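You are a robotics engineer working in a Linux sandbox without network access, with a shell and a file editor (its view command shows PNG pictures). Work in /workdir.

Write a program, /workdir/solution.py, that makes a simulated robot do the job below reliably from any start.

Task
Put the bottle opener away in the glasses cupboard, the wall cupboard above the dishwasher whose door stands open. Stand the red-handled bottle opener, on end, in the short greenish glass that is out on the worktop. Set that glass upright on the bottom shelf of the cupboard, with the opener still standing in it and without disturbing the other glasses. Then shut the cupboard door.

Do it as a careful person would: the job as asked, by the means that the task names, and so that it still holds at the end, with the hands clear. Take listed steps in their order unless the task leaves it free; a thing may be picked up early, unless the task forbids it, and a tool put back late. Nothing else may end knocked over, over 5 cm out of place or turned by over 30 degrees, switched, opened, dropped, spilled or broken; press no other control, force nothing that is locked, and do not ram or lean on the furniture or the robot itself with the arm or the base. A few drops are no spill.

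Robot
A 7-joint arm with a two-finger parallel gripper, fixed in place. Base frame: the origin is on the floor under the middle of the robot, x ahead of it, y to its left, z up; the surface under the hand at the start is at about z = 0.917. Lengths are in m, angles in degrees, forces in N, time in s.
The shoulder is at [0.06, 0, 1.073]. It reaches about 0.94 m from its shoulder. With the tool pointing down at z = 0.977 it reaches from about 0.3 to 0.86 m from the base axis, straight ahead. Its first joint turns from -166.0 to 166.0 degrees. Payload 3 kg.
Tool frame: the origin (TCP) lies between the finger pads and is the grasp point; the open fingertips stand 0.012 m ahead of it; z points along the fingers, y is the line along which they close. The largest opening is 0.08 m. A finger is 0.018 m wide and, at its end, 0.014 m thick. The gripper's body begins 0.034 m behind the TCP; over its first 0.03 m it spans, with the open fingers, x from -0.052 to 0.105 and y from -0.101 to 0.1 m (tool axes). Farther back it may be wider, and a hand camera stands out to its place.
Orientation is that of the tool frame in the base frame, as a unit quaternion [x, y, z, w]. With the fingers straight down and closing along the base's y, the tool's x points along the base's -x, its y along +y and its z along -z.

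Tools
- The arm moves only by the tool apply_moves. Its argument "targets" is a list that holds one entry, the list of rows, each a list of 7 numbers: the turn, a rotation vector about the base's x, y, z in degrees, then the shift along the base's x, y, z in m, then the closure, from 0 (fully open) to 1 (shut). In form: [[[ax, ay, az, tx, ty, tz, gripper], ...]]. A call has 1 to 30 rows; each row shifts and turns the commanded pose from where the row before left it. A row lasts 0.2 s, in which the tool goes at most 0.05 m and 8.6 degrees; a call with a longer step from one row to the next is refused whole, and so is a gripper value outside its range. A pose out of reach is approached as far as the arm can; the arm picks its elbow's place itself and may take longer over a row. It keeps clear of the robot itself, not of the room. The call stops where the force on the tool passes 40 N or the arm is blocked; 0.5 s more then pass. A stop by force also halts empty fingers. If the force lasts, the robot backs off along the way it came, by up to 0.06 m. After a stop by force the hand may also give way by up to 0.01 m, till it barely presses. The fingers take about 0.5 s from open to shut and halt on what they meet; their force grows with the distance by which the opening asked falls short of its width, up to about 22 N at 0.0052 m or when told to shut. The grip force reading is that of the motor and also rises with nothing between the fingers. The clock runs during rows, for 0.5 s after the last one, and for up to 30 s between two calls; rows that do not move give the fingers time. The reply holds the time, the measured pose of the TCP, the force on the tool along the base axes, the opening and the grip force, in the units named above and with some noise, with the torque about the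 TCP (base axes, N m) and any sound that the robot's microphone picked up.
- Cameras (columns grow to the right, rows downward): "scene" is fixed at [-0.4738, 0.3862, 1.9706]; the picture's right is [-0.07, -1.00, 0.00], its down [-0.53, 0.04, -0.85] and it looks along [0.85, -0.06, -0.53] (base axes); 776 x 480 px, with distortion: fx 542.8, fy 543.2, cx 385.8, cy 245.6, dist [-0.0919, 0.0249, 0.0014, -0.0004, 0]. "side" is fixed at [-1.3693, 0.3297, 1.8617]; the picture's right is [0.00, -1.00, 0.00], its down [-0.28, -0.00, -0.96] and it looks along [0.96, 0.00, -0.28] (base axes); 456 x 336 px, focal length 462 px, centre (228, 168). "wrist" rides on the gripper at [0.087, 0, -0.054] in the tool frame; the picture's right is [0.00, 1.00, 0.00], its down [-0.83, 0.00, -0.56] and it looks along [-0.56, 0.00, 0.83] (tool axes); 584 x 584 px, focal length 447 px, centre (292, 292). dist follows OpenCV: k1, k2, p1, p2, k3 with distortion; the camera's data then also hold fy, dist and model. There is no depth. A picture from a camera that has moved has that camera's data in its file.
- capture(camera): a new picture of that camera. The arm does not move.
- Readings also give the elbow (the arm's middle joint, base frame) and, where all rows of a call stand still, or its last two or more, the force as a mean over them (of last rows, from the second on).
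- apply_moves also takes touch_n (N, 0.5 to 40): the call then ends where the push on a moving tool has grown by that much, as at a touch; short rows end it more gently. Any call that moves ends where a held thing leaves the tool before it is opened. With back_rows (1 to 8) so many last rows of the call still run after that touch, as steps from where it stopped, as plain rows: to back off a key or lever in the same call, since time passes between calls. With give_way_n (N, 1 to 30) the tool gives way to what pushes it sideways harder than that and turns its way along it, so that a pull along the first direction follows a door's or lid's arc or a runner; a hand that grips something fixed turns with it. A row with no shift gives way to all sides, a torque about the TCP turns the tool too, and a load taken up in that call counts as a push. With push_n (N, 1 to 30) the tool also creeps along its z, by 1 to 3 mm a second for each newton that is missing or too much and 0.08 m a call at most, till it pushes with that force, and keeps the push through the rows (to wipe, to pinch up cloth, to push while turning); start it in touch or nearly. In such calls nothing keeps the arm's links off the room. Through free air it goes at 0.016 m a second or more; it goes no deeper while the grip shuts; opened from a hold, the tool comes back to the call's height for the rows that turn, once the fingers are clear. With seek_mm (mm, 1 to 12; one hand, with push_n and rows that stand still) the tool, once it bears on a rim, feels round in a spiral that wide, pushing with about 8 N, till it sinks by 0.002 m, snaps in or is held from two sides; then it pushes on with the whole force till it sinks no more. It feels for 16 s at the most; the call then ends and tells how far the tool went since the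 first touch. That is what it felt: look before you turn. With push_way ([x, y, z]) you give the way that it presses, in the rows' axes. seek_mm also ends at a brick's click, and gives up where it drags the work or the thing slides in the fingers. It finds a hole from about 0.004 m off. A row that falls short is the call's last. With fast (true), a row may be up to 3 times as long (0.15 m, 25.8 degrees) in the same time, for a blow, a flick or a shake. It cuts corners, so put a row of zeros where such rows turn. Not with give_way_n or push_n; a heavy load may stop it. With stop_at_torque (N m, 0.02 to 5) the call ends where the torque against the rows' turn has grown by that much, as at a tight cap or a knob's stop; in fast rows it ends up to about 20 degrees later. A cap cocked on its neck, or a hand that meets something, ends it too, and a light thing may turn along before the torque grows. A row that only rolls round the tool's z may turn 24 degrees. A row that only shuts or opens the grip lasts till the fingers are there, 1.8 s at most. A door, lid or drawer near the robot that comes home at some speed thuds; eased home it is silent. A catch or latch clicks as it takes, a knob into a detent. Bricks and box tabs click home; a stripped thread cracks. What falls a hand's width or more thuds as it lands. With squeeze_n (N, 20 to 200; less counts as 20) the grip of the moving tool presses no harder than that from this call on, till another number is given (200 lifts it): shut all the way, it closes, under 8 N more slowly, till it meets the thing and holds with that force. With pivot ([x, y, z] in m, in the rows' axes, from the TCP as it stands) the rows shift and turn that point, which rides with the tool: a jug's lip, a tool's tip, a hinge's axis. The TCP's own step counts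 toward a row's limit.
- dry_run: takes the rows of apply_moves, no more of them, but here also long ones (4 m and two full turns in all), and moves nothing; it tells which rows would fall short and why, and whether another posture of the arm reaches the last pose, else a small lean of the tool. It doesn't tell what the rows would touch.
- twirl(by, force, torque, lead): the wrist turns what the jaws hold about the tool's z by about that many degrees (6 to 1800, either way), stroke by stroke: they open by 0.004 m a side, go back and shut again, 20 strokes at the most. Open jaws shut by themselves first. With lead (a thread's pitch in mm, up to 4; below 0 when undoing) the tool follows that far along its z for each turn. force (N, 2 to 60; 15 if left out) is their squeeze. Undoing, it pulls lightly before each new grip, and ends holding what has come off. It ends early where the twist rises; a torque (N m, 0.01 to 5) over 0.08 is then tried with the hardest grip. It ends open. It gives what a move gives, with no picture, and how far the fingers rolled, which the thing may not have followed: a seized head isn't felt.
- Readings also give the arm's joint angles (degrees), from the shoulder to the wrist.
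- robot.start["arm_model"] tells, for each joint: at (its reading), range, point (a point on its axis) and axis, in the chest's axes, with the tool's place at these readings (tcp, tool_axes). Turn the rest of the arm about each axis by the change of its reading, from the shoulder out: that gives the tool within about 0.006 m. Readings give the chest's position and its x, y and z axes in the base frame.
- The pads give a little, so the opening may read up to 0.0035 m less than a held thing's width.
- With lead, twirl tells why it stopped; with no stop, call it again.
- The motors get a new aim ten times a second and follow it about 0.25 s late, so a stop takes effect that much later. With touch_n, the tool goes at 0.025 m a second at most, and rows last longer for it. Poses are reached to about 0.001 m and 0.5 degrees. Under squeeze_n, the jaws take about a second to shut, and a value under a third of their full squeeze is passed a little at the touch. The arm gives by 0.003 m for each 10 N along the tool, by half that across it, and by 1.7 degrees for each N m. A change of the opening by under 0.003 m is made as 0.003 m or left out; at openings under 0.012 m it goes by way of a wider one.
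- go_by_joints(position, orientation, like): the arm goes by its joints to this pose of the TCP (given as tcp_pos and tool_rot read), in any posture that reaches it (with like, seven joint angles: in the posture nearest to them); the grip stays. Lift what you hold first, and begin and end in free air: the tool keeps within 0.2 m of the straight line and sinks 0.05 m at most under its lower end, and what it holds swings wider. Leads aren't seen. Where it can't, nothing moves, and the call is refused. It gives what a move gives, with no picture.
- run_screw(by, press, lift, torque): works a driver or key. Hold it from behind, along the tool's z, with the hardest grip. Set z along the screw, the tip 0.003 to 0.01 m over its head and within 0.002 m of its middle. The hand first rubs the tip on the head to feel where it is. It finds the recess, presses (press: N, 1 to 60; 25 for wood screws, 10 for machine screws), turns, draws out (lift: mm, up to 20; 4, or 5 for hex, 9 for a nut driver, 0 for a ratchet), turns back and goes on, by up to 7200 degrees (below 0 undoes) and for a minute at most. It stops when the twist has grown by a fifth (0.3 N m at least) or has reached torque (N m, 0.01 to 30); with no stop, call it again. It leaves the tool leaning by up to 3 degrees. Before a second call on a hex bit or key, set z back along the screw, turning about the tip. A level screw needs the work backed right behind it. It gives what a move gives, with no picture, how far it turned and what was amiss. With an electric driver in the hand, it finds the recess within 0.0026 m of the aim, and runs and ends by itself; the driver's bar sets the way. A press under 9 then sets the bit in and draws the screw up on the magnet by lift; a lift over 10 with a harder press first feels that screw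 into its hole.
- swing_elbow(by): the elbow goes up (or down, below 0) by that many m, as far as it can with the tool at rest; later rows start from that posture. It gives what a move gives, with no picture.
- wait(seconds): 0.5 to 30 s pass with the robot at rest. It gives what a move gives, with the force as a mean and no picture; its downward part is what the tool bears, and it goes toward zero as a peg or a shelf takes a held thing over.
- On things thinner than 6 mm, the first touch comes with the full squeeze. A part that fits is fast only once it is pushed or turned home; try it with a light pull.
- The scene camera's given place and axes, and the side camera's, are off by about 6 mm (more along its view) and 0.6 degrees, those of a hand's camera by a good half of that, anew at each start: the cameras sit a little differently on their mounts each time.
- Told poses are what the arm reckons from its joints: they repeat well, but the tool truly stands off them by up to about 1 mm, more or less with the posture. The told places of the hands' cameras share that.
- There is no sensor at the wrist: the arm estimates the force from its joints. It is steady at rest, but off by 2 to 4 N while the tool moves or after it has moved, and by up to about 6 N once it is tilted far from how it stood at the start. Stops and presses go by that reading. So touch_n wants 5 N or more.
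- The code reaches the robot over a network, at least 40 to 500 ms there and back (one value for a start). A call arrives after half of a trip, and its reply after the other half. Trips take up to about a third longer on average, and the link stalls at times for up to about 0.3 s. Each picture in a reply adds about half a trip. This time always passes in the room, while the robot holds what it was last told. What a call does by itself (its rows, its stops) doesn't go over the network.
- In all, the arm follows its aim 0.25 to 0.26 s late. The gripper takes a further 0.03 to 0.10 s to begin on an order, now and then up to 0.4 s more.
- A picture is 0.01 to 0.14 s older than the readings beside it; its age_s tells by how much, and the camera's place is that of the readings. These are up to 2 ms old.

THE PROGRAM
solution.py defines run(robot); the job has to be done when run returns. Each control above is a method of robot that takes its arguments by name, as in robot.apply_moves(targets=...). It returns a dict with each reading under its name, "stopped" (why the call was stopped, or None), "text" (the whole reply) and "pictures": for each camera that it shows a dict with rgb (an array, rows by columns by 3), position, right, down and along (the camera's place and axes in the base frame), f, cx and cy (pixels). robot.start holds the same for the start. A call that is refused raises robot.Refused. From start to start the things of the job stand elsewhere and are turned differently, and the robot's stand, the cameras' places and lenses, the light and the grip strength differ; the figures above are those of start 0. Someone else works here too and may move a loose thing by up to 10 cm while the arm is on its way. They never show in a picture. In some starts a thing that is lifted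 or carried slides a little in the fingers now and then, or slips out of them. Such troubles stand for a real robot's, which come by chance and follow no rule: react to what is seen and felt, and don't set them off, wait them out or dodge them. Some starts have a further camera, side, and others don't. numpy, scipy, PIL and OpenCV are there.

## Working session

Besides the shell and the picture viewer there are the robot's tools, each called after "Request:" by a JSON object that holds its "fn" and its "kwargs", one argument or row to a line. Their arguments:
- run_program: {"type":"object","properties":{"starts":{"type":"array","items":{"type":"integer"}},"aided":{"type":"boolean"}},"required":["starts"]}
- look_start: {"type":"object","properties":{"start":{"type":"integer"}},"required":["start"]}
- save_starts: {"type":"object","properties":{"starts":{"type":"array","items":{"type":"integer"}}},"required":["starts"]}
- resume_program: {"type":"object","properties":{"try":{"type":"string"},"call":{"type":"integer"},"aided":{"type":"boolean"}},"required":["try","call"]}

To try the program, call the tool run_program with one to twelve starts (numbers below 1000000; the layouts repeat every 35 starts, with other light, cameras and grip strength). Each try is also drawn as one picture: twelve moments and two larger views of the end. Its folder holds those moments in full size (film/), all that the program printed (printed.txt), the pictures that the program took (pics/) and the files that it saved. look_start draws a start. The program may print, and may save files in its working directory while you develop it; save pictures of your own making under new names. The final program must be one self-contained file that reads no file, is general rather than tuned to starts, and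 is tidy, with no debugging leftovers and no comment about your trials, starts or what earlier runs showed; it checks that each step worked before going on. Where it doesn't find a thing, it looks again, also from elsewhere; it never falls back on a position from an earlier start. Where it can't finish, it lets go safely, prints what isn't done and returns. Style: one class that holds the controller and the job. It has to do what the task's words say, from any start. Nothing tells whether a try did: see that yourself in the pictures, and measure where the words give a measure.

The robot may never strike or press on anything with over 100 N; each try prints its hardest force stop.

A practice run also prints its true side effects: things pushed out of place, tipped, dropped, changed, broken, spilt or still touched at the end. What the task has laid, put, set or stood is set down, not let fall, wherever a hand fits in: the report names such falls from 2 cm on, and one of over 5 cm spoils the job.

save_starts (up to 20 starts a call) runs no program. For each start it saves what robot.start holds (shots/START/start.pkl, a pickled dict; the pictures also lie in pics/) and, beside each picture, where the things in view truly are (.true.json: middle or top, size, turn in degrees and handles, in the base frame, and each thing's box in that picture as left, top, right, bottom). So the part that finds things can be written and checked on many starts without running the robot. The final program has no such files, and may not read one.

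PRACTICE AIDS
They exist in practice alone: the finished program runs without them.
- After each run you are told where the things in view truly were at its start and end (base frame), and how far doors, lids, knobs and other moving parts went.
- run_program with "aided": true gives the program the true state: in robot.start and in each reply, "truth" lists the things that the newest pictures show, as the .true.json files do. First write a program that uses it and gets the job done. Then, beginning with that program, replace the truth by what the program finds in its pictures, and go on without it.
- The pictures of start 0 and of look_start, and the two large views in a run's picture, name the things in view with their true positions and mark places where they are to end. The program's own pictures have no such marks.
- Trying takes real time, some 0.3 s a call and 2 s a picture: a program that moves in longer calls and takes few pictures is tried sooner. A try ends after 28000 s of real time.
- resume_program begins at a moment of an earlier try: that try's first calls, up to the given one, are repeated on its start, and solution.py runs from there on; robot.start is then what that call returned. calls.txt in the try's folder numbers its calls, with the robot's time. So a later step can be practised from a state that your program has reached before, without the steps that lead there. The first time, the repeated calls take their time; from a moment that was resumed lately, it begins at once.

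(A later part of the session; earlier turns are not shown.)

```bash
cd /workdir && cat runs/027_start224/calls.txt; ls runs/027_start224/pics | grep png; cat src/45_find.py
```

```text
1 1.5 s apply_moves
2 1.7 s capture
3 3.1 s apply_moves
4 3.3 s capture
5 5.6 s apply_moves
6 13.7 s go_by_joints
7 13.9 s capture
8 16.0 s go_by_joints
9 17.4 s go_by_joints
10 17.6 s capture
11 21.8 s apply_moves
12 23.5 s go_by_joints
13 23.7 s capture
14 26.1 s go_by_joints
15 27.7 s go_by_joints
16 27.9 s capture
17 30.6 s go_by_joints
18 32.0 s go_by_joints
19 33.2 s go_by_joints
20 35.5 s apply_moves
21 35.8 s capture
22 36.3 s capture
23 49.0 s go_by_joints
24 52.9 s apply_moves
25 54.9 s go_by_joints
26 56.9 s go_by_joints
27 58.9 s go_by_joints
28 60.5 s go_by_joints
29 61.9 s go_by_joints
30 64.2 s apply_moves
31 64.4 s capture
32 65.8 s apply_moves
33 67.0 s apply_moves
34 69.9 s apply_moves
35 71.4 s apply_moves
36 73.5 s apply_moves
37 75.5 s apply_moves
38 78.0 s apply_moves
39 78.2 s capture
40 79.8 s apply_moves
000_scene.png
000_side.png
000_wrist.png
002_wrist.png
004_wrist.png
009_wrist.png
012_wrist.png
016_wrist.png
020_wrist.png
026_wrist.png
027_wrist.png
039_wrist.png
050_wrist.png

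    def turn_hand(self):
        """Turn the hand a little where it is, for another view while the room is unknown."""
        self.command("apply_moves", targets=[[[0, 0, 5, 0, 0, 0, self.closure]] * 4], touch_n=8)

    def calibrate_camera(self):
        """Correct the hand camera's told place by where it sees the fingers at two openings."""
        for _ in range(3):
            views = []
            for closure in (0.7, 0.25):
                opening = self.set_fingers(closure, closure)
                views.append((seen_from(self.camera, self.picture()), opening))
            self.release()
            off, score = search(lambda *v: sum(finger_score(*view, place(*v)) for view in views),
                                (0.018,) * 3, 29)
            if score > 6:
                self.camera = shifted(self.camera, -off)
                return
            self.turn_hand()
        raise Setback("the hand camera does not show the fingers")

    def find_kitchen_roughly(self):
        """Fit the furniture to the pictures of all cameras, to a few centimetres."""
        pictures = self.robot.start["pictures"]
        for _ in range(4):
            if self.shots:
                self.turn_hand()
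                pictures = {name: self.robot.capture(camera=name)["pictures"][name] for name in pictures}
            self.shots = self.shots[-6:] + [self.shot(picture) for picture in pictures.values()]
            (*stand, door), score = fit_kitchen(self.shots)
            if score > 0.22:
                self.base = flat_pose(*stand)
                self.note_door(door, 10)
                return
        raise Setback("the cupboard is not to be seen")

    def survey(self):
        """Fit the kitchen to a few millimetres, and find the door and the glasses on the shelf."""
        pictures = []
        for distance in (0.38, 0.3, 0.45):
            pictures += [self.look_at((0.03, -0.46, 1.38), distance, (28, 22, 34), (0, 10, 20, 30)),
                         self.look_at(place(*LOOKOUTS[0], WORKTOP), distance + 0.04, (75, 60))]

            def errors(x, y, yaw):
                return flat_pose(x, y - 0.45, yaw) @ flat_pose(0, 0.45, 0)

            error, score = search(
                lambda *v: sum(edge_score(p, KITCHEN_EDGES, errors(*v)) for p in pictures),
                (0.06, 0.06, 6), 27)
            mend = np.linalg.inv(errors(*error))
            sides = sum(edge_score(p, KITCHEN_EDGES[1:3], errors(*error)[None])[0] for p in pictures)
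            if score > 2 and sides > 0.3:
                break
        else:
            self.door = None
            raise Setback("the cupboard's edges are not where they should be")
        self.base, self.margin = mend @ self.base, 0.03
        self.find_door()
        picture = self.look_at((0.1, -0.38, 1.45), 0.3, (30, 24, 36), (0, 10, 20, 30))
        rims = find_rims(picture, place(0.15, -0.3, SHELF + TUMBLER_HEIGHT), 0.27, TUMBLER_RADIUS, 0.3)
        self.tumblers = [rim for score, rim in rims if score > 0.27 and 0.045 < rim[0] < 0.26]

    def guess_door(self):
        """Find the door's angle to some degrees in the scene camera's picture."""
        picture = self.robot.capture(camera="scene")["pictures"]["scene"]
        evidence = [ray_evidence(*self.shot(picture), 10000)]
        stand = *self.base[:2, 3], azimuth_of(self.base[:3, 0])
        angle = max(range(0, DOOR_SWING, 2), key=lambda door: agreement(evidence, *stand, door, self.door))
        self.note_door(angle, 10)

    def find_door(self):
        """Measure the door's angle by a slanting look at its edges."""
        for distance in (0.33, 0.42, 0.26):
            if self.door > 40:
                edges, dips, azimuths, play = DOOR_FROM_INSIDE, (24, 34, 14), np.arange(130, 185, 10), 0.012
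            else:
                edges, dips, azimuths, play = DOOR_FROM_OUTSIDE, (0, 15, -15), np.arange(-32, -15, 8), 0.002
            corner = apply(door_pose(self.door), (0, -0.5, 1.43))
            picture = self.look_at(corner, distance, dips, azimuths - self.door)
            angles = np.arange(max(self.door - 15, -3), self.door + 15, 0.25)
            scores = np.max([edge_score(picture, edges, door_pose(angles) @ flat_pose(0, slide, 0))
                             for slide in np.linspace(-play, play, 13)], 0)
            if scores.max() > 0.8:
                self.note_door(angles[cv2.GaussianBlur(scores, (0, 0), 2).argmax()], 2)
                return
            self.guess_door()
        raise Setback("the cupboard door is not to be seen")

    def see_glass(self, picture, near, span):
        """Tell whether the glass stands within a span of a spot; note it, and the opener in it."""
        for score, rim in find_rims(picture, near + GLASS_HEIGHT * UP, span, GLASS_RADIUS - 0.001, 0.8):
            free = distances(rim - 0.03 * UP, FURNITURE_SOLIDS).min() > 0.02
            if score > (0.24 if span < 0.1 else 0.35) and free and rim[0] > -0.29 and rim[1] < 0.03:
                self.glass = rim - GLASS_HEIGHT * UP
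                match, lean = (0, None) if self.grip else find_standing_opener(picture, self.glass)
                self.lean = lean if match > 0.7 else None
                return True
        return False

    def find_glass(self):
        for picture, spot in self.look_round(self.glass):
            if self.see_glass(picture, spot, 0.3):
                return
            self.glass = None
        raise Setback("the green glass is not to be seen standing on the worktop")

    def find_opener(self):
        near = self.opener[0] if self.opener else self.glass
        for picture, _ in self.look_round(near):
            match, *opener = find_lying_opener(picture)
            if match > 0.87:
                self.opener = opener
                self.see_glass(picture, self.glass, 0.1)
                return
        raise Setback("the bottle opener is not to be seen lying on the worktop")

    def check_grip(self):
        """Make sure that the opener is still between the fingers."""
        match = held_opener_match(seen_from(self.camera, self.picture()), *self.grip)
        if match < 0.6 or not 0.008 < self.state["width"] < 0.03:
            raise Setback("the opener is not held as it should be")

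    def home_in(self, plan, find, what):
        """Go to a thing and look again, till it is where it was planned for; returns the poses."""
        for _ in range(4):
            number = self.go(*plan(), what)
            find()
            poses = [leg[0][number] for leg in plan()[0]]
            if alike(self.tool, poses[0], 0.02, 10):
                return poses
        raise Setback(f"{what} does not stay in its place")
```

View /workdir/runs/027_start224/film.png

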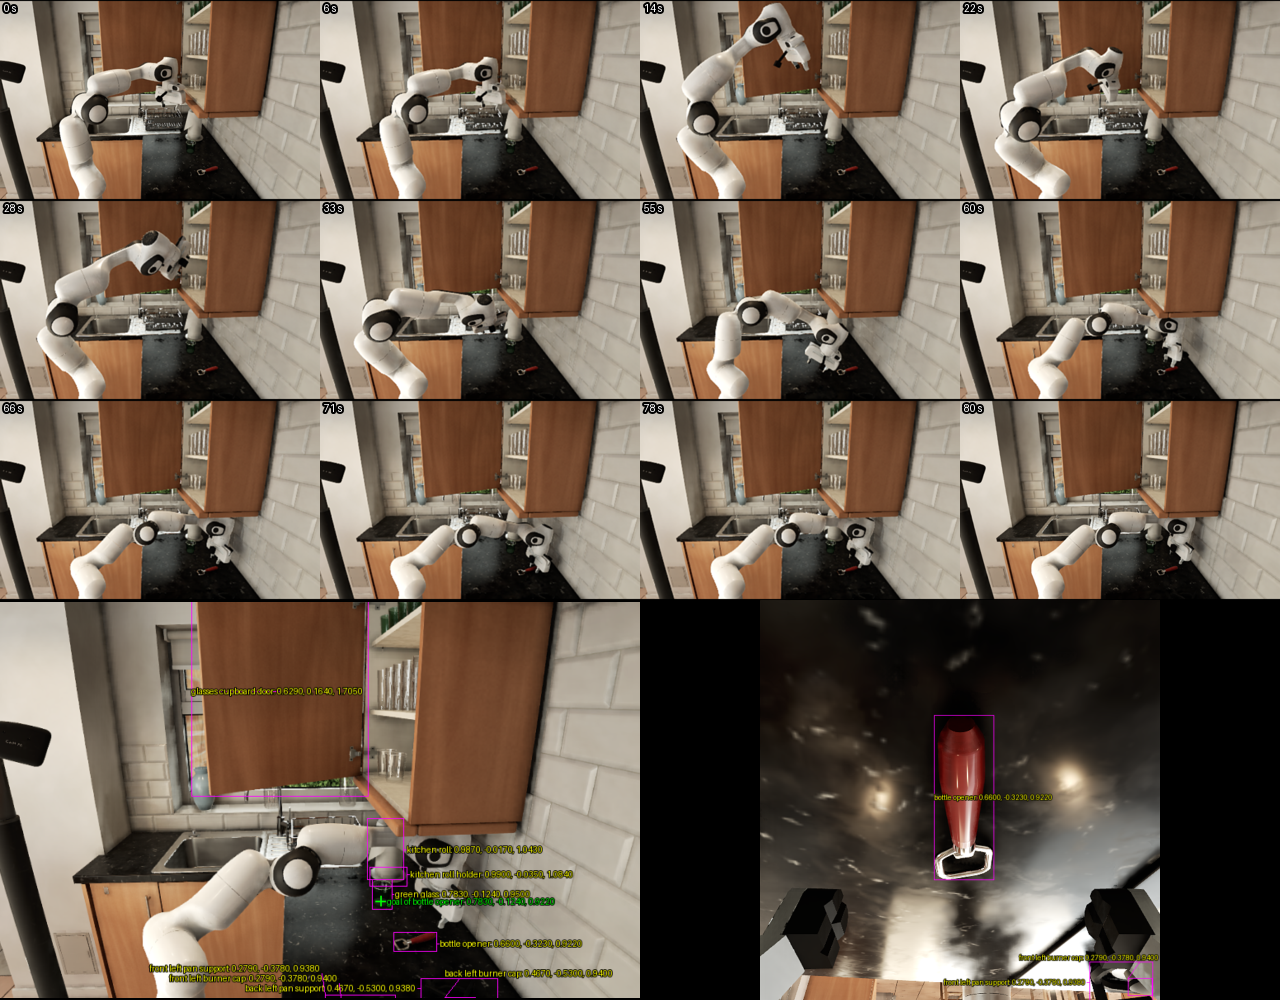

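```bash
cd /workdir && cp -r src src_v6_final && cat build.sh && cat src/9*.py 2>/dev/null; ls src; cat devlog.py 2>/dev/null; cat vlog.py; cat pr.sh; cat brief.sh; cat t_plan.py
```

```text
cd /workdir; cat src/[1-8]*.py > solution.py; [ -n "$1" ] && cat src/90_$1.py >> solution.py; python3 -m py_compile solution.py


import sys; sys.path.insert(0, '/workdir')
import devlog
run = devlog.instrument(globals())


import sys; sys.path.insert(0, '/workdir')
import devlog, pickle
def run(robot):
    np.set_printoptions(precision=1,suppress=True,linewidth=200)
    robot=devlog.Logged(robot);j=Job(robot);j.base=devlog.truth_frame(robot.things);j.door=62;j.margin=.04
    rng=np.random.default_rng(5);furn=[r for r in j.room() if abs(r[0]-apply(j.base,(-.1,.1,0))[0])>.15 or abs(r[1]-apply(j.base,(-.1,.1,0))[1])>.15]
    def gj(q):
        n=int(np.abs((q-j.posture)*JOINT_WEIGHT).max()/3)+2
        P=link_frames(np.eye(4),np.linspace(j.posture,q,n+1))[:,-1]
        rows=np.c_[np.degrees(turn_between(P[:-1],P[1:])),np.diff(P[:,:3,3],axis=0),np.zeros(n)]
        try: j.command("apply_moves",targets=[rows.tolist()])
        except Setback as e: print(e)
        robot.log[-1][2]['plan']=q
    try:
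        j.follow(j.route(np.array([[-70,-10,-10,110,-20,80,-60.]]))[0])
        for k in range(260):
            if k%6==0: aimq=rng.uniform((-130,-60,-80,40,-150,0,-200),(-20,60,80,150,150,160,114))
            for t in range(300):
                d=(aimq-j.posture)*(t<100)+rng.normal(0,15+t/3,7);d*=min(1,32/np.abs(d*JOINT_WEIGHT).max());q=np.clip(j.posture+d,*j.limits.T)
                line=np.linspace(j.posture,q,8)[2:];T=link_frames(np.eye(4),q)[0,-1]
                if .93<T[2,3]<1.62 and np.hypot(T[0,3]-.06,T[1,3])>.25 and T[2,2]<.1 and j.clearance(line,j.room(),j.hand).min()>.025 and j.clearance(line,furn,j.hand).min()>.025 and distance_to(link_frames(j.base,q)[0,:,:3,3],furn).min()>.2: break
            else: print('stuck',k);q=j.posture+np.clip(np.array([-70,-10,-10,110,-20,80,-60.])-j.posture,-15,15)
            gj(q)
    finally: robot.save()
10_model.py
20_view.py
30_fine.py
40_motion.py
45_find.py
50_job.py
90_dev.py
90_exp.py
import pickle,time,builtins,numpy as np
def print(*a):
    with open('dev.txt','a') as f: builtins.print(*a,file=f)
def truth_frame(t):
    dr=t['glasses cupboard door']; p=np.array(dr['pivot'][:2]); c=np.array(dr['centre'][:2])
    a=np.degrees(np.arctan2(*(c-p)[::-1]))-np.degrees(np.arctan2(0.611-0.753,0.278-0.533))-(62-dr['now'])
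    yaw=np.radians(round(((a+180)%360-180)/5)*5)
    T=np.eye(4);T[:2,:2]=[[np.cos(yaw),-np.sin(yaw)],[np.sin(yaw),np.cos(yaw)]];T[:2,3]=p
    return np.linalg.inv(T)
class Logged:
    def __init__(s,robot):
        s.r=robot;s.start=robot.start;s.Refused=robot.Refused;s.things={};s.held={};s.log=[];s.n=0;s.note('start',{},robot.start);s.t=time.time()
    def note(s,name,a,r):
        tr=r.get('truth') or []
        if isinstance(tr,dict): tr=tr.get('things',tr)
        for x in tr:
            if x['name']=='green glass' and x['centre'][2]>1.7: continue
            o=s.things.get(x['name'])
            if o and x['name'] in('bottle opener','green glass','glasses cupboard door') and (np.abs(np.subtract(o['centre'],x['centre'])).max()>0.002 or abs((o.get('tilt') or 0)-(x.get('tilt') or 0))>1) and (not .01<r.get('width',0)<.075 or x['name']=='green glass' and (r.get('width',1)<.03 or abs(o['tilt']-x['tilt'])>1)) and name!='capture':
                print('   truth',s.n,x['name'],x['centre'],'tilt',x.get('tilt'),'yaw',x.get('yaw'),x.get('now',''))
            s.things[x['name']]=x
            w=r.get('width')
            if w and r['finger_force']>5 and (x['name']=='bottle opener' and .01<w<.03 or x['name']=='green glass' and .05<w<.072):
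                from scipy.spatial.transform import Rotation
                R=Rotation.from_quat(r['tool_rot']).inv();p=R.apply(np.subtract(x['centre'],r['tcp_pos']));ang=x.get('tilt')
                if x['name']=='bottle opener':
                    v=R.apply(np.subtract(x['centre'],x['handles'][0]));v/=np.linalg.norm(v);p=p-v*.048;ang=np.degrees(np.arctan2(v[2],-v[0]))
                old=s.held.get(x['name'])
                if not old or np.abs(old[0]-p).max()>.002 or abs(old[1]-ang)>2.5:
                    s.held[x['name']]=(p,ang);print('   held',s.n,x['name'],(p*1000).round(1),round(float(ang),1),'w',w)
            elif w: s.held.pop(x['name'],None)
        s.log.append((s.n,name,a,r))
    def __getattr__(s,name):
        def f(**a):
            s.n+=1
            try: r=getattr(s.r,name)(**a)
            except s.Refused as e:
                print('  call',s.n,name,'REFUSED',np.round(a.get('like',0)));s.log.append((s.n,name,a,{'pictures':{},'refused':str(e)}));raise
            if name!='capture' and name!='dry_run':
                like=a.get('like'); dev=np.abs(np.subtract(like,r['joint angles'])).max() if like else 0
                snd=[l for l in r['text'].split('\n') if 'sound' in l or 'hear' in l or 'leant' in l]
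                if r['stopped'] or dev>12 or snd or np.abs(r['force']).max()>8: print('  call',s.n,name,'t',r['time'],'stopped',r['stopped'],'dev %.1f'%dev,'F',r['force'],'w',r['width'],snd)
            if name=='capture' and 'tag' in s.__dict__: r['tag']=s.tag()
            s.note(name,a,r);return r
        return f
    def save(s):
        print('real time %.0f'%(time.time()-s.t));pickle.dump(s.log,open('log.pkl','wb'))

def instrument(G):
    """run() that logs all calls and prints what the vision finds beside the truth"""
    np.set_printoptions(precision=4,suppress=True,linewidth=200)
    Job=G['Job'];apply=G['apply'];unit=G['unit'];az=G['azimuth_of'];wrap=G['wrap']
    def run(robot):
        import inspect
        robot=Logged(robot);aided='glasses cupboard door' in robot.things
        TB=truth_frame(robot.things) if aided else None
        G['print']=lambda *a:(print(*a),builtins.print(*a))
        job=Job(robot);mm=lambda v:(np.array(v)*1000).round(1)
        def tk(p): return apply(job.base,p)
        def opener():
            t=robot.things['bottle opener'];c=tk(t['centre']);w=unit(c-tk(t['handles'][0]));return c-w*.048,w
        def spy(name,show):
            f=G[name]
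            def g(*a,**k):
                r=f(*a,**k)
                try:
                    if not any(x.function=='check_glass' and name=='find_rims' for x in inspect.stack()[1:4]): print('   ',robot.n,name,show(r,*a))
                except Exception as e: print('   ',robot.n,name,'?',repr(e))
                return r
            G[name]=g
        def rims(r,pic,middle,span,*a):
            s=[round(float(x[0]),2) for x in r[:3 if middle[2]!=1.364+.095 else 8]]
            if abs(middle[2]-1.459)<1e-6: return [(round(float(a),2),*b[:2].round(3).tolist()) for a,b in r[:7]]
            return (s,r[0][1].round(3),mm(r[0][1]-tk(robot.things['green glass']['centre'])-(0,0,.04)) if aided else '')
        def lying(r,*a):
            if not aided or r[1] is None: return r
            o,w=opener();return round(r[0],2),mm(r[1]-o),round(float(wrap(az(r[2])-az(w))),1)
        def held(r,pic,m0,w0):
            if r[1] is None: return r
            ang=lambda w:round(float(np.degrees(np.arctan2(w[2],-w[0]))),1);out=[round(r[0],2),'was',mm(m0),ang(w0),'now',mm(r[1]),ang(r[2])]
            if aided: o,w=opener();I=np.linalg.inv(job.tool);out+=['true',mm(apply(I,o)),ang(I[:3,:3]@w)]
            return out
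        spy('find_rims',rims);spy('find_lying_opener',lying);spy('held_opener_match',lambda r,*a:round(r,2))
        spy('find_standing_opener',lambda r,*a:(round(r[0],2),r[1],round(float(az(-opener()[1]))) if aided else ''))
        spy('search',lambda r,*a:r);spy('fit_kitchen',lambda r,*a:r)
        def trace(name,after=None):
            f=getattr(job,name)
            def g(*a,**k):
                if not after: print('>',robot.n,name,'t',job.state['time'])
                r=f(*a,**k)
                if after: print('<',robot.n,name,after(r,*a))
                return r
            setattr(job,name,g)
        def frame(*a):
            if not aided: return job.base[:2,3],az(job.base[:3,0]),job.door
            E=job.base@np.linalg.inv(TB);return 'err at shelf',mm(apply(E,(.05,-.45,0))-(.05,-.45,0))[:2],'yaw',az(E[:3,0]).round(2),'door',job.door
        for n in 'move_glass guess_door pick_opener lay_opener stand_opener shelve_glass return_glass check_shelf push_glass_in push_door let_go'.split(): trace(n)
        trace('survey',frame);trace('find_kitchen_roughly',frame)
        trace('find_door',lambda *a:(job.door,robot.things['glasses cupboard door']['now'] if aided else ''))
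        trace('set_down',lambda r,p,b:(r,mm(job.tool[:3,3]-p[:3,3])))
        trace('plan_carry',lambda r:('az',az(r[1][0,:3,2]).round(),'spot',r[1][-1,:3,3].round(3),az(r[1][-1,:3,2]).round(),'pitch',np.degrees(np.arcsin(-r[1][-1,2,2])).round()))
        robot.tag=lambda:'/'.join(f.function for f in inspect.stack()[2:8] if f.function in dir(Job) and f.function not in('picture','work','go_on'))
        try: job.work()
        finally: robot.save()
    return run
"""pictures of a logged run, in the true kitchen frame with calibrated mount"""
import sys;sys.path.insert(0,'/workdir')
import mock,numpy as np,pickle,devlog,cv2,glob
from scipy.spatial.transform import Rotation
from mont import mont
np.set_printoptions(precision=4,suppress=True,linewidth=200)
S=mock.load()
def tool(d):
    T=S.shifted(np.eye(4),d['tcp_pos']);T[:3,:3]=Rotation.from_quat(d['tool_rot']).as_matrix();return T
class Run:
    def __init__(s,run):
        if not isinstance(run,str) or run.isdigit(): run=glob.glob('/workdir/runs/%03d_*'%int(run))[0]
        s.name=run;L=pickle.load(open(run+'/log.pkl','rb'));d=L[0][3];p=d['pictures']['wrist']
        cam=np.linalg.inv(tool(d))@S.camera_pose(p);p=S.seen_from(cam,p)
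        off,s.cal=S.search(lambda *v:S.finger_score(p,.08,S.place(*v)),(.014,)*3,23)
        s.cam=S.shifted(cam,-off);s.off=off;th={};s.pics={};s.truth={};s.tool={};s.state={};s.tags={};s.tumblers=[]
        for n,name,a,r in L:
            for x in r.get('truth') or []:
                if x['name']=='green glass' and x['centre'][2]>1.7: continue
                th[x['name']]=x
                if x['name']=='water glass' and not any(np.linalg.norm(np.subtract(x['centre'],t))<.02 for t in s.tumblers): s.tumblers.append(x['centre'])
            if n==0: s.base=devlog.truth_frame(th)
            if 'tcp_pos' in r: d=r
            if 'wrist' in r['pictures']:
                s.tool[n]=s.base@tool(d);s.pics[n]=S.seen_from(s.tool[n]@s.cam,r['pictures']['wrist']);s.truth[n]=dict(th);s.state[n]=d;s.tags[n]=r.get('tag')
        s.tumblers=S.apply(s.base,s.tumblers)
    def glass(s,n): return S.apply(s.base,s.truth[n]['green glass']['centre'])
    def opener(s,n):
        t=s.truth[n]['bottle opener'];c=S.apply(s.base,t['centre']);h=S.apply(s.base,t['handles'][0]);w=S.unit(c-h);return c-w*.048,w
    def tagged(s,t): return [n for n in s.pics if s.tags[n]==t]
def draw(pic,points,im=None,col=(0,255,0)):
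    im=pic['rgb'].copy() if im is None else im
    for u in S.project(pic,np.reshape(points,(-1,3))): cv2.circle(im,tuple(int(v) for v in np.round(u)),1,col,-1)
    return im
def edge_points(E,pose=np.eye(4)): return S.apply(pose,np.vstack([np.linspace(a,b,20) for a,b,_,_ in E]))
sed 's/np\.float[0-9]*(\([^)]*\))/\1/g; s/array(\(\[[^]]*\]\))/\1/g; s/np\.\(True\|False\)_/\1/g; s/; the commanded pose.*got//; s/the force on the tool changed by as much as was asked/touch/; s/tilt None yaw None//' $(ls $1/dev.txt $1/printed.txt 2>/dev/null | head -1) | cut -c1-${2:-190}
for r in "$@"; do echo == $r; bash pr.sh $r 170 | grep "REFUSED\|dev [1-9][0-9]\|survey\|set_down\|find_door\|guess\|lay_\|move_\|held [0-9]\|leant\|thud\|push_glass\|Setback\|Not done\|stopped stopped.*left" | grep -v "set_down (True, \[.\{10,12\} *-\?[0-4]\.\|glass \[-2[0-3]\|find_door (-\?0\.\|find_door (6[12]" | sed 's/dev 0.0 F.*//'; done
import sys;sys.path.insert(0,'/workdir')
import mock,numpy as np,devlog,time,inspect,truth,glob,json
np.set_printoptions(precision=3,suppress=True,linewidth=200)
S=mock.load();import os;V=os.environ.get('V')
class M(S.Job):
    def setup(s,start,seed):
        t=truth.things(start);s.TB=devlog.truth_frame(t);K=lambda p:S.apply(s.TB,p);s.notes=[]
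        c=K(t['bottle opener']['centre']);w=S.unit((c-K(t['bottle opener']['handles'][0]))*(1,1,0));g=K(t['green glass']['centre'])
        if seed:
            r=np.random.default_rng(seed*100+start)
            while True:
                c2,g2=[p+S.heading(r.uniform(0,360))*r.uniform(0,.1) for p in (c,g)];w=S.heading(r.uniform(0,360))
                L=c2+np.linspace(-.07,.07,9)[:,None]*w
                if np.linalg.norm((L-g2)[:,:2],axis=1).min()>.07 and L[:,0].min()>-.28 and L[:,1].min()>-.6 and g2[0]>-.25 and -.56<g2[1]<-.06 and np.linalg.norm(g2[:2]-(.127,-.018))>.15: break
            c,g=c2,g2
        s.O=[S.place(*(c-w*.048)[:2],S.OPENER_AXIS),w];s.G=S.place(*g[:2],S.WORKTOP);s.L=None;s.D=62.
        s.T=[K(x['centre']) for f in glob.glob(f'shots/{start}/pics/*.true.json') for x in json.load(open(f))['things'] if x['name']=='water glass']
    def calibrate_camera(s): pass
    def find_kitchen_roughly(s): s.base=s.TB;s.note_door(62.,10)
    def picture(s): return None
    def see_glass(s,p,near,span):
        if s.glass is not None and s.glass[2]>1.2: s.G=s.glass
        s.glass=s.G;s.lean=s.L;return True
    def find_opener(s): s.opener=s.O
    def check_grip(s): pass
    def check_glass(s,f): pass
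    def set_fingers(s,*c):
        who=inspect.stack()[1].function
        s.robot.floor={'pick_opener':.021,'take_glass':.067}.get(who,0) if c[-1]==1 else 0
        return super().set_fingers(*c)
    def set_down(s,pose,b): s.glide(pose,.003);return True
    def creep(s,g): s.glide(g)
    def sweep(s,p,pace,touch=None):
        who=[f.function for f in inspect.stack()[1:4]]
        if touch==12 and 'push_door' in who[0]: s.clicked=True
        try: return super().sweep(p,pace,touch and -1)
        except RuntimeError: s.notes.append('!'+'/'.join(who));raise
    def jump(s,q): s.jumps+=1;return super().jump(q)
    def reach(s,P):
        n=super().reach(P);d=s.travel(s.posture,P[n])
        if d>4: s.notes.append('off %.0f in %s'%(d,'/'.join(f.function for f in inspect.stack()[1:4])))
        if not S.plain(P[n])[0]: s.notes.append('odd in %s'%'/'.join(f.function for f in inspect.stack()[1:4]))
        return n
    def lay_opener(s): super().lay_opener();s.O=s.opener;s.notes.append('LAID')
    def release(s):
        if inspect.stack()[1].function=='stand_opener':
            s.L=S.azimuth_of(s.tool[:3,2]);s.notes.append('lean %.0f pitch %.0f'%(s.L,np.degrees(np.arcsin(-s.tool[2,2]))))
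        super().release()
    def push_glass_in(s): super().push_glass_in();s.notes.append('PUSHED to %.3f'%s.glass[0])
    def push_door(s): super().push_door();s.D=0.
    def take_glass(s,l): super().take_glass(l);s.notes.append('grasp %.0f %.0f'%(S.azimuth_of(l[:3,2]),np.degrees(np.arcsin(-l[2,2]))))
    def move_glass(s): super().move_glass();s.G=s.glass;s.notes.append('MOVED %s'%s.G[:2])
    def find_door(s):
        S.edge_score=lambda p,e,poses:1.5-np.abs(-S.azimuth_of(poses[:,:3,0])-s.D)
        super().find_door()
    def route(s,goals):
        try: return super().route(goals)
        except RuntimeError:
            s.notes.append('NOWAY '+'/'.join(f.function for f in inspect.stack()[2:6]))
            if V:
                E=np.vstack([s.posture,goals]);g=s.gaps(E,s.room(),s.hand)
                for q,r in zip(E[:4],g): print(q.round(),[(int(i),round(float(r[i]),3)) for i in np.argsort(r)[:5]],S.agility(S.link_frames(s.base,q)))
            raise
    def follow(s,way):
        if V: s.dbg=(s.posture,way)
        super().follow(way)
        if V and s.travel(s.posture,way[-1])>25:
            print('cut from',s.dbg[0].round(),'at',s.posture.round(),S.plain(s.posture),'way',np.round(way),S.plain(np.array(way)));l=np.linspace(s.posture,way[0],9);r=s.track(S.link_frames(s.base,l[1:])[:,-1]);print(S.plain(l),s.clearance(l,s.room(),s.hand),s.clearance(r,s.room(),s.hand),S.agility(S.link_frames(s.base,r)),s.gaps(r,s.room(),s.hand).argmin(1))
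        if s.travel(s.posture,way[-1])>25: s.notes.append('(cut in %s)'%'/'.join(f.function for f in inspect.stack()[2:5]))
    def check_shelf(s): s.notes.append('at %s'%s.glass[:2]);super().check_shelf()
for a in sys.argv[1:]:
    seed,start=([0]+[int(x) for x in a.split(':')])[-2:]
    m=mock.Mock(S,start);t=time.time();j=M(m);j.setup(start,seed);j.jumps=0
    S.search=lambda *a:(np.zeros(3),9)
    S.edge_score=lambda p,e,poses:np.ones(1)
    S.find_rims=lambda *a:[(1,p) for p in j.T]
    S.print=lambda *a:j.notes.append(' '.join(a)[:50] if not a[0].startswith('Done') else 'ok')
    j.work();print(a,'calls',m.calls,'jumps',j.jumps,'path %.0f'%j.travel(np.diff(m.hist,axis=0),0).sum(),'t %.0f'%(time.time()-t),' | '.join(j.notes),flush=True)
```

```bash
cd /workdir && ./build.sh dev && echo built
```

```text
built
```

Request:
{"fn": "run_program", "kwargs": {
  "starts": [224,217,221,230],
  "aided": true
}}

```text
start 224: the program ran to its end; ended at 197 s after 81 calls; force stops 0; side effects: none; picture: runs/028_start224/film.png
truly, at the start (base frame, m): bottle opener middle [0.66, -0.324, 0.922], turned 147.0 degrees; green glass middle [0.783, -0.124, 0.95], turned -97.0 degrees; glasses cupboard door middle [0.629, 0.164, 1.705], turned to 62.0 degrees (shut 0.0, open 105.0); water glass middle [0.835, -0.12, 1.412], turned -120.0 degrees; water glass middle [0.9, -0.047, 1.412], turned -127.0 degrees; tall glass middle [0.736, -0.212, 1.67], turned -126.0 degrees; tall glass middle [0.67, -0.277, 1.67], turned -133.0 degrees; tall glass middle [0.804, -0.146, 1.67], turned -134.0 degrees
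truly, at the end (base frame, m): bottle opener middle [0.663, -0.314, 1.435], turned 120.0 degrees; green glass middle [0.657, -0.304, 1.404], turned -93.0 degrees; glasses cupboard door middle [0.707, -0.125, 1.705], turned to -0.0 degrees (shut 0.0, open 105.0); water glass middle [0.835, -0.12, 1.412], turned -120.0 degrees; tall glass middle [0.736, -0.212, 1.67], turned -126.0 degrees; water glass middle [0.9, -0.047, 1.412], turned -127.0 degrees; tall glass middle [0.804, -0.146, 1.67], turned -134.0 degrees
truly, parts that move: glasses cupboard door turns from 0 (shut) to 105 (open) degrees: 62 at the start, -0 to 62 on the way, -0 at the end
Done: the glass stands in the shut cupboard with the opener in it.

start 217: the program ran to its end; ended at 225 s after 118 calls; force stops 0; side effects: none; picture: runs/028_start217/film.png
truly, at the start (base frame, m): bottle opener middle [0.722, -0.014, 0.922], turned 22.0 degrees; green glass middle [0.685, 0.29, 0.95], turned -115.0 degrees; glasses cupboard bottom shelf top [1.046, 0.212, 1.364], turned -90.0 degrees; glasses cupboard door middle [0.628, 0.361, 1.705], turned to 62.0 degrees (shut 0.0, open 105.0)
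truly, at the end (base frame, m): bottle opener middle [0.76, 0.256, 0.981], turned -170.0 degrees; green glass middle [0.748, 0.252, 0.95], turned -120.0 degrees; glasses cupboard bottom shelf top [1.046, 0.212, 1.364], turned -90.0 degrees; glasses cupboard door middle [0.628, 0.361, 1.705], turned to 62.0 degrees (shut 0.0, open 105.0); kitchen roll middle [1.01, 0.486, 1.043], turned -90.0 degrees; kitchen roll holder middle [1.025, 0.475, 1.084], turned -90.0 degrees; water glass middle [0.975, 0.313, 1.412], turned -75.0 degrees; water glass middle [0.97, 0.41, 1.412], turned -82.0 degrees
truly, parts that move: glasses cupboard door turns from 0 (shut) to 105 (open) degrees: 62 at the start, 62 to 62 on the way, 62 at the end
Setback: the arm finds no way through.
Setback: the arm finds no way through.
Setback: the arm finds no way through.
Setback: the arm finds no way through.
Setback: the arm finds no way through.
Setback: the arm finds no way through.
Setback: the arm finds no way through.
Setback: the arm finds no way through.
Setback: the arm finds no way through.
Setback: the arm finds no way through.
Setback: the arm finds no way through.
Setback: the arm finds no way through.
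Not done: set that glass on the bottom shelf; shut the cupboard door.

start 221: the program ran to its end; ended at 206 s after 86 calls; force stops 0; side effects: none; picture: runs/028_start221/film.png
truly, at the start (base frame, m): bottle opener middle [0.603, -0.408, 0.922], turned 158.0 degrees; green glass middle [0.516, -0.223, 0.95], turned 8.0 degrees; glasses cupboard bottom shelf top [0.818, -0.377, 1.364], turned -135.0 degrees; glasses cupboard door middle [0.629, 0.023, 1.705], turned to 62.0 degrees (shut 0.0, open 105.0); water glass middle [0.74, -0.356, 1.412], turned -120.0 degrees; water glass middle [0.804, -0.285, 1.412], turned -127.0 degrees; water glass middle [0.819, -0.454, 1.412], turned -135.0 degrees; water glass middle [0.89, -0.383, 1.412], turned -135.0 degrees; tall glass middle [0.67, -0.419, 1.67], turned -133.0 degrees; tall glass middle [0.736, -0.354, 1.67], turned -126.0 degrees
truly, at the end (base frame, m): bottle opener middle [0.665, -0.449, 1.435], turned 142.0 degrees; green glass middle [0.655, -0.442, 1.404], turned 57.0 degrees; glasses cupboard door middle [0.707, -0.267, 1.705], turned to -0.0 degrees (shut 0.0, open 105.0); water glass middle [0.74, -0.356, 1.412], turned -120.0 degrees; water glass middle [0.804, -0.285, 1.412], turned -127.0 degrees; tall glass middle [0.736, -0.354, 1.67], turned -126.0 degrees; tall glass middle [0.67, -0.419, 1.67], turned -133.0 degrees; tall glass middle [0.804, -0.288, 1.67], turned -134.0 degrees
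truly, parts that move: glasses cupboard door turns from 0 (shut) to 105 (open) degrees: 62 at the start, -0 to 62 on the way, -0 at the end
Done: the glass stands in the shut cupboard with the opener in it.

start 230: the program ran to its end; ended at 174 s after 74 calls; force stops 0; side effects: none; picture: runs/028_start230/film.png
truly, at the start (base frame, m): bottle opener middle [0.467, -0.241, 0.922], turned 15.0 degrees; green glass middle [0.651, -0.272, 0.95], turned 97.0 degrees; glasses cupboard bottom shelf top [0.818, -0.236, 1.364], turned -135.0 degrees; glasses cupboard door middle [0.629, 0.164, 1.705], turned to 62.0 degrees (shut 0.0, open 105.0)
truly, at the end (base frame, m): bottle opener middle [0.662, -0.306, 1.435], turned 130.0 degrees; green glass middle [0.653, -0.297, 1.404], turned 127.0 degrees; glasses cupboard door middle [0.707, -0.125, 1.705], turned to 0.0 degrees (shut 0.0, open 105.0); water glass middle [0.844, -0.111, 1.412], turned -120.0 degrees; tall glass middle [0.736, -0.212, 1.67], turned -126.0 degrees; tall glass middle [0.804, -0.146, 1.67], turned -134.0 degrees
truly, parts that move: glasses cupboard door turns from 0 (shut) to 105 (open) degrees: 62 at the start, 0 to 62 on the way, 0 at the end; left grease filter turns from 0 (shut) to 70 (open) degrees: 0.2 at the start, 0.2 to 0.2 on the way, 0.2 at the end; oven function knob turns from 0 (shut) to 180 (open) degrees: 0 at the start, 0 to 0 on the way, 0 at the end
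Done: the glass stands in the shut cupboard with the opener in it.
```

```bash
cd /workdir && ./build.sh && bash pr.sh runs/028_start217 200 | head -150; echo; bash pr.sh runs/028_start224 200 | head -60
```

```text
> 0 let_go t 0.0
    5 search ([-0.0024,  0.0024,  0.0027], 7.5802608)
    5 fit_kitchen ([-0.89 , -0.515,  0.375, 62.25 ], 0.4446099981307983)
< 5 find_kitchen_roughly ('err at shelf', [-7.4, -5.9], 'yaw', 0.38, 'door', 62.25)
    10 search ([-0.0014, -0.0072,  0.5769], 3.087353)
< 13 find_door (62.25, 62.0)
    16 find_rims [(0.76, 0.212, -0.301), (0.73, 0.212, -0.201), (0.7, 0.087, -0.19), (0.43, 0.212, -0.102), (0.19, 0.166, -0.15), (0.16, 0.099, -0.124), (0.16, 0.124, -0.245)]
< 16 survey ('err at shelf', [-5.9,  0.9], 'yaw', -0.2, 'door', 62.25)
    21 find_rims ([0.2, 0.16, 0.16], [-0.054, -0.472,  0.99 ], [ 149.1, -260.7,    0. ])
    23 find_rims ([0.52, 0.16, 0.15], [-0.202, -0.211,  0.99 ], [1.1, 0.3, 0. ])
    23 find_standing_opener (0.0, None, -159)
    24 find_lying_opener (0.0, None, None)
    27 find_lying_opener (0.0, None, None)
    29 find_rims ([0.23, -1.0, -1.0], [-0.118, -0.496,  0.914], [  84.8, -284.7,  -75.5])
    29 find_rims ([0.0, -1.0, -1.0], [-0.269, -0.55 ,  0.914], [ -66.1, -339.1,  -75.5])
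    29 find_lying_opener (1.01, [5.5, 1.1, 1. ], 2.1)
    29 find_rims ([0.12, 0.1, 0.05], [-0.155, -0.284,  0.99 ], [ 48.1, -72.7,   0. ])
> 29 move_glass t 50.6
   truth 30 green glass [0.743, 0.279, 0.95] tilt 0 yaw -111.0 
    31 find_rims ([0.49, 0.12, 0.11], [-0.144, -0.223,  0.99 ], [-29.9,   5.6,   0. ])
    31 find_standing_opener (0.0, None, -159)
   truth 32 green glass [0.777, 0.272, 0.95] tilt 0 yaw -111.0 
    33 find_rims ([0.67, 0.13, 0.11], [-0.112, -0.229,  0.99 ], [-0.9,  0.6,  0. ])
    33 find_standing_opener (0.0, None, -159)
    35 find_rims ([0.69, 0.13, 0.13], [-0.111, -0.229,  0.99 ], [0.1, 0.6, 0. ])
    35 find_standing_opener (0.0, None, -159)
    37 find_rims ([0.69, -1.0, -1.0], [-0.111, -0.229,  0.99 ], [0.1, 0.6, 0. ])
    37 find_standing_opener (0.0, None, -159)
    39 find_rims ([0.39, -1.0, -1.0], [-0.111, -0.228,  0.99 ], [0.1, 1.6, 0. ])
    39 find_standing_opener (0.0, None, -159)
   held 40 green glass [-14.8  -0.4  19.8] 0.0 w 0.0688
> 41 return_glass t 73.4
  call 43 apply_moves t 78.2 stopped stopped in row 14: touch dev 0.0 F [3.3, 1.8, 0.0] w 0.0688 []
< 43 set_down (True, [ 0.4, -0.1, -0.4])
Setback: the arm finds no way through.
> 46 let_go t 84.5
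    47 find_rims ([0.55, 0.15, 0.12], [-0.141, -0.251,  0.99 ], [-0.5, -1. ,  0. ])
    47 find_standing_opener (0.0, None, -159)
    48 find_lying_opener (0.0, None, None)
    51 find_rims ([0.5, -1.0, -1.0], [-0.121, -0.496,  0.914], [  19.7, -245.5,  -75.5])
    51 find_rims ([0.06, -1.0, -1.0], [-0.267, -0.554,  0.914], [-126.6, -303.9,  -75.5])
    51 find_lying_opener (1.16, [ 0.5, -0.7,  1. ], -0.5)
    51 find_rims ([0.07, 0.06, 0.04], [-0.132, -0.351,  0.99 ], [   8.5, -101. ,    0. ])
> 51 move_glass t 91.9
    53 find_rims ([0.65, 0.14, 0.11], [-0.14, -0.25,  0.99], [0.5, 0. , 0. ])
    53 find_standing_opener (0.0, None, -159)
    55 find_rims ([0.67, -1.0, -1.0], [-0.141, -0.251,  0.99 ], [-0.5, -1. ,  0. ])
    55 find_standing_opener (0.0, None, -159)
    57 find_rims ([0.41, -1.0, -1.0], [-0.14 , -0.249,  0.99 ], [0.5, 1. , 0. ])
    57 find_standing_opener (0.0, None, -159)
   held 58 green glass [-14.   -0.   20.2] 1.0 w 0.0688
   held 59 green glass [-42.5  -0.1  31.2] 0.0 w 0.0699
> 59 return_glass t 108.3
  call 61 apply_moves t 111.0 stopped stopped in row 5: touch dev 0.0 F [3.0, 2.0, 0.5] w 0.0699 []
  call 62 apply_moves t 112.5 stopped stopped in row 3: touch dev 0.0 F [3.2, 2.0, 0.0] w 0.0699 []
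< 62 set_down (False, [ 0.6, -0.1, 28.5])
Setback: the arm finds no way through.
> 65 let_go t 119.3
    66 find_rims ([0.69, 0.14, 0.12], [-0.14 , -0.259,  0.99 ], [-0.2, -0. ,  0. ])
    66 find_standing_opener (0.0, None, -159)
    67 find_lying_opener (0.0, None, None)
    70 find_rims ([0.47, -1.0, -1.0], [-0.12 , -0.495,  0.914], [  20.2, -235.4,  -75.5])
    70 find_rims ([0.09, -1.0, -1.0], [-0.269, -0.548,  0.914], [-128.9, -288.2,  -75.5])
    70 find_lying_opener (1.14, [2.5, 0.8, 1. ], -1.4)
    70 find_rims ([0.07, 0.07, 0.04], [-0.128, -0.354,  0.99 ], [ 11.8, -95. ,   0. ])
> 70 move_glass t 127.2
    72 find_rims ([0.68, 0.14, 0.13], [-0.14 , -0.259,  0.99 ], [-0.2, -0. ,  0. ])
    72 find_standing_opener (0.0, None, -159)
    74 find_rims ([0.65, -1.0, -1.0], [-0.14, -0.26,  0.99], [-0.2, -1. ,  0. ])
    74 find_standing_opener (0.0, None, -159)
    76 find_rims ([0.37, -1.0, -1.0], [-0.14 , -0.258,  0.99 ], [-0.2,  1. ,  0. ])
    76 find_standing_opener (0.0, None, -159)
   held 77 green glass [-13.9   0.3  21.4] 0.0 w 0.0692
   held 78 green glass [-24.1  -0.4  30.1] 1.0 w 0.0707
> 78 return_glass t 144.6
  call 80 apply_moves t 148.3 stopped stopped in row 10: touch dev 0.0 F [3.0, 3.0, -1.4] w 0.0707 []
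  call 81 apply_moves t 149.7 stopped stopped in row 3: touch dev 0.0 F [2.5, 2.8, -1.1] w 0.0707 []
< 81 set_down (True, [-0. ,  0.2, 13.9])
Setback: the arm finds no way through.
> 84 let_go t 156.4
    85 find_rims ([0.66, 0.13, 0.13], [-0.141, -0.249,  0.99 ], [-0.8,  0.3,  0. ])
    85 find_standing_opener (0.0, None, -159)
    86 find_lying_opener (0.0, None, None)
    89 find_rims ([0.48, -1.0, -1.0], [-0.121, -0.495,  0.914], [  19.6, -245.7,  -75.5])
    89 find_rims ([0.09, -1.0, -1.0], [-0.26 , -0.558,  0.914], [-119.9, -308.5,  -75.5])
    89 find_lying_opener (1.16, [2.4, 1.1, 1. ], -0.5)
    89 find_rims ([0.08, 0.05, 0.04], [-0.185, -0.336,  0.99 ], [-44.8, -86.7,   0. ])
< 89 plan_carry ('az', -33.0, 'spot', [ 0.031, -0.47 ,  1.428], 0.0, 'pitch', 10.0)
> 89 pick_opener t 163.5
    93 find_rims ([0.41, -1.0, -1.0], [-0.116, -0.495,  0.914], [  24.5, -245.8,  -75.5])
    93 find_rims ([0.12, -1.0, -1.0], [-0.26 , -0.56 ,  0.914], [-120.2, -311. ,  -75.5])
    93 find_lying_opener (1.14, [ 0.7, -0.4,  1. ], 1.6)
    93 find_rims ([0.03, 0.02, 0.01], [-0.042, -0.306,  0.99 ], [ 98.2, -56.7,   0. ])
   held 98 bottle opener [ 2.2 -0.5  4.6] 18.4 w 0.0222
> 99 stand_opener t 190.0
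  call 101 go_by_joints t 195.5 stopped None dev 13.1 F [2.2, 1.8, -1.6] w 0.0222 []
  call 102 go_by_joints t 197.2 stopped None dev 13.5 F [0.4, 1.2, -0.9] w 0.0222 []
    103 held_opener_match 0.95
    104 find_rims ([0.69, 0.17, 0.17], [-0.14 , -0.249,  0.99 ], [0.2, 0.3, 0. ])
  call 107 apply_moves t 207.9 stopped stopped in row 27: touch dev 0.0 F [1.3, 1.6, 1.6] w 0.0222 []
< 107 set_down (True, [ 0.5, -0.4, -1.3])
   truth 108 bottle opener [0.76, 0.256, 0.981] tilt 56 yaw -170.0 
    110 find_rims ([0.62, 0.21, 0.14], [-0.14 , -0.249,  0.99 ], [0.2, 0.3, 0. ])
    110 find_standing_opener (0.93, 11.0, 6)
> 110 shelve_glass t 213.2
Setback: the arm finds no way through.
> 110 let_go t 213.2
    111 find_rims ([0.62, 0.21, 0.14], [-0.14 , -0.249,  0.99 ], [0.2, 0.3, 0. ])
    111 find_standing_opener (0.89, 15.0, 6)
> 111 shelve_glass t 213.2
Setback: the arm finds no way through.
> 111 let_go t 213.2
    112 find_rims ([0.61, 0.21, 0.14], [-0.14 , -0.249,  0.99 ], [0.2, 0.3, 0. ])
    112 find_standing_opener (0.89, 15.0, 6)
> 112 shelve_glass t 213.2
Setback: the arm finds no way through.
> 112 let_go t 213.2
    113 find_rims ([0.62, 0.21, 0.14], [-0.14 , -0.249,  0.99 ], [0.2, 0.3, 0. ])
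    113 find_standing_opener (0.89, 15.0, 6)
> 113 shelve_glass t 213.2
Setback: the arm finds no way through.
> 113 let_go t 213.2
    114 find_rims ([0.62, 0.2, 0.15], [-0.14 , -0.249,  0.99 ], [0.2, 0.3, 0. ])
    114 find_standing_opener (0.89, 15.0, 6)
> 114 shelve_glass t 213.2
Setback: the arm finds no way through.
> 114 let_go t 213.2
    115 find_rims ([0.62, 0.22, 0.15], [-0.14 , -0.249,  0.99 ], [0.2, 0.3, 0. ])
    115 find_standing_opener (0.89, 15.0, 6)
> 115 shelve_glass t 213.2
Setback: the arm finds no way through.
> 115 let_go t 213.2
    116 find_rims ([0.61, 0.22, 0.15], [-0.14 , -0.249,  0.99 ], [0.2, 0.3, 0. ])
    116 find_standing_opener (0.89, 15.0, 6)
> 116 shelve_glass t 213.2
Setback: the arm finds no way through.
> 116 let_go t 213.2
    117 find_rims ([0.62, 0.21, 0.15], [-0.14 , -0.249,  0.99 ], [0.2, 0.3, 0. ])
    117 find_standing_opener (0.89, 15.0, 6)
> 117 shelve_glass t 213.2
Setback: the arm finds no way through.
> 117 let_go t 213.2
    118 find_rims ([0.62, 0.21, 0.14], [-0.14 , -0.249,  0.99 ], [0.2, 0.3, 0. ])
    118 find_standing_opener (0.89, 15.0, 6)
> 118 shelve_glass t 213.2
Setback: the arm finds no way through.
> 118 let_go t 213.2
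Not done: set that glass on the bottom shelf; shut the cupboard door.
real time 395

> 0 let_go t 0.0
    5 search ([ 0.0018,  0.0018, -0.0011], 7.6209297)
    5 fit_kitchen ([-0.59 , -0.71 , 45.375, 63.75 ], 0.448449102640152)
< 5 find_kitchen_roughly ('err at shelf', [-9., -3.], 'yaw', 0.38, 'door', 63.75)
    10 search ([-0.0046, -0.0066, -0.0288], 3.2142906)
< 13 find_door (61.75, 62.0)
    16 find_rims [(0.65, 0.206, -0.209), (0.59, 0.206, -0.307), (0.48, 0.206, -0.11), (0.48, 0.084, -0.196), (0.17, 0.146, -0.174), (0.16, 0.131, -0.244), (0.14, 0.118, -0.325)]
< 16 survey ('err at shelf', [-4.4,  3.7], 'yaw', 0.4, 'door', 61.75)
    21 find_rims ([0.82, 0.2, 0.19], [ 0.05 , -0.236,  0.99 ], [-2.8, -2.8,  0. ])
    21 find_standing_opener (0.0, None, 13)
    22 find_rims ([0.07, -1.0, -1.0], [ 0.206, -0.436,  0.914], [ 153.5, -202.8,  -75.5])
    22 find_rims ([0.52, -1.0, -1.0], [ 0.058, -0.475,  0.914], [   5.1, -241.8,  -75.5])
    22 find_lying_opener (1.11, [-3.5, -1.9,  1. ], -2.2)
    22 find_rims ([0.84, 0.12, 0.12], [ 0.05 , -0.237,  0.99 ], [-2.8, -3.8,  0. ])
    22 find_standing_opener (0.0, None, 13)
< 22 plan_carry ('az', -11.0, 'spot', [ 0.086, -0.449,  1.428], -10.0, 'pitch', 14.0)
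> 22 pick_opener t 40.9
    29 find_rims ([0.07, -1.0, -1.0], [ 0.216, -0.437,  0.914], [ 163.2, -203.6,  -75.5])
    29 find_rims ([0.47, -1.0, -1.0], [ 0.058, -0.473,  0.914], [   5.4, -239.8,  -75.5])
    29 find_lying_opener (1.13, [-0.5, -0.5,  1. ], -1.5)
    29 find_rims ([0.0, 0.0, 0.0], [ 0.056, -0.16 ,  0.99 ], [ 3.2, 73.2,  0. ])
   held 34 bottle opener [ 1.3 -0.7  4.9] 9.8 w 0.0221
> 35 stand_opener t 80.5
   held 37 bottle opener [ 1.2 -0.9  4. ] 13.2 w 0.0221
   held 38 bottle opener [-3.7 -0.8  5.4] 18.0 w 0.0215
    39 held_opener_match 0.91
    40 find_rims ([0.82, 0.15, 0.13], [ 0.052, -0.231,  0.99 ], [-0.8,  2.2,  0. ])
  call 43 apply_moves t 99.9 stopped stopped in row 25: touch dev 0.0 F [2.4, -1.5, 1.6] w 0.0215 []
  call 44 apply_moves t 101.2 stopped stopped in row 3: touch dev 0.0 F [2.9, -1.3, 2.3] w 0.0215 []
< 44 set_down (True, [-0.3, -0.6,  5. ])
   truth 45 bottle opener [0.789, -0.135, 0.981] tilt 56 yaw 117.0 
    47 find_rims ([0.71, 0.14, 0.14], [ 0.052, -0.233,  0.99 ], [-0.8,  0.2,  0. ])
    47 find_standing_opener (0.94, 345.0, -18)
> 47 shelve_glass t 106.7
< 47 plan_carry ('az', -13.0, 'spot', [ 0.086, -0.449,  1.428], -10.0, 'pitch', 14.0)
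    49 find_rims ([0.7, 0.19, 0.16], [ 0.052, -0.233,  0.99 ], [-0.8,  0.2,  0. ])
    49 find_standing_opener (0.9, 341.0, -18)
    51 find_rims ([0.7, -1.0, -1.0], [ 0.051, -0.233,  0.99 ], [-1.8,  0.2,  0. ])
    51 find_standing_opener (0.92, 341.0, -18)
    53 find_rims ([0.49, -1.0, -1.0], [ 0.053, -0.233,  0.99 ], [0.2, 0.2, 0. ])
    53 find_standing_opener (0.92, 341.0, -18)
   held 54 green glass [-21.3   0.1  13.1] 0.0 w 0.0696
    56 find_standing_opener (0.92, 341.0, -18)
    58 find_standing_opener (0.9, 315.0, -45)
   held 59 green glass [-18.7  -0.1  11.4] 1.0 w 0.0691
    60 find_standing_opener (0.9, 334.0, -25)
  call 62 apply_moves t 143.0 stopped stopped in row 10: touch dev 0.0 F [2.6, -1.6, -0.1] w 0.0691 []
< 62 set_down (True, [-0.3,  0.1, -3.1])
> 65 check_shelf t 150.4
    66 find_rims ([0.73, 0.14, 0.08], [ 0.09 , -0.449,  1.444], [-3. ,  0.4,  0. ])
    66 find_standing_opener (0.96, 345.0, -15)
> 66 push_door t 150.4
   truth 74 glasses cupboard door [0.62, 0.046, 1.705]  38.4
   truth 75 glasses cupboard door [0.665, -0.073, 1.705]  13.3
   truth 76 glasses cupboard door [0.685, -0.102, 1.705]  6.3
  call 77 apply_moves t 190.7 stopped None dev 0.0 F [1.8, -1.5, 0.7] w 0.0 ['heard: click']
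   truth 77 glasses cupboard door [0.707, -0.125, 1.705]  -0.0
  call 79 go_by_joints REFUSED [  47.  -36.  -22.  149. -132.  115.  -77.]
< 81 find_door (-0.25, -0.0)
Done: the glass stands in the shut cupboard with the opener in it.
```

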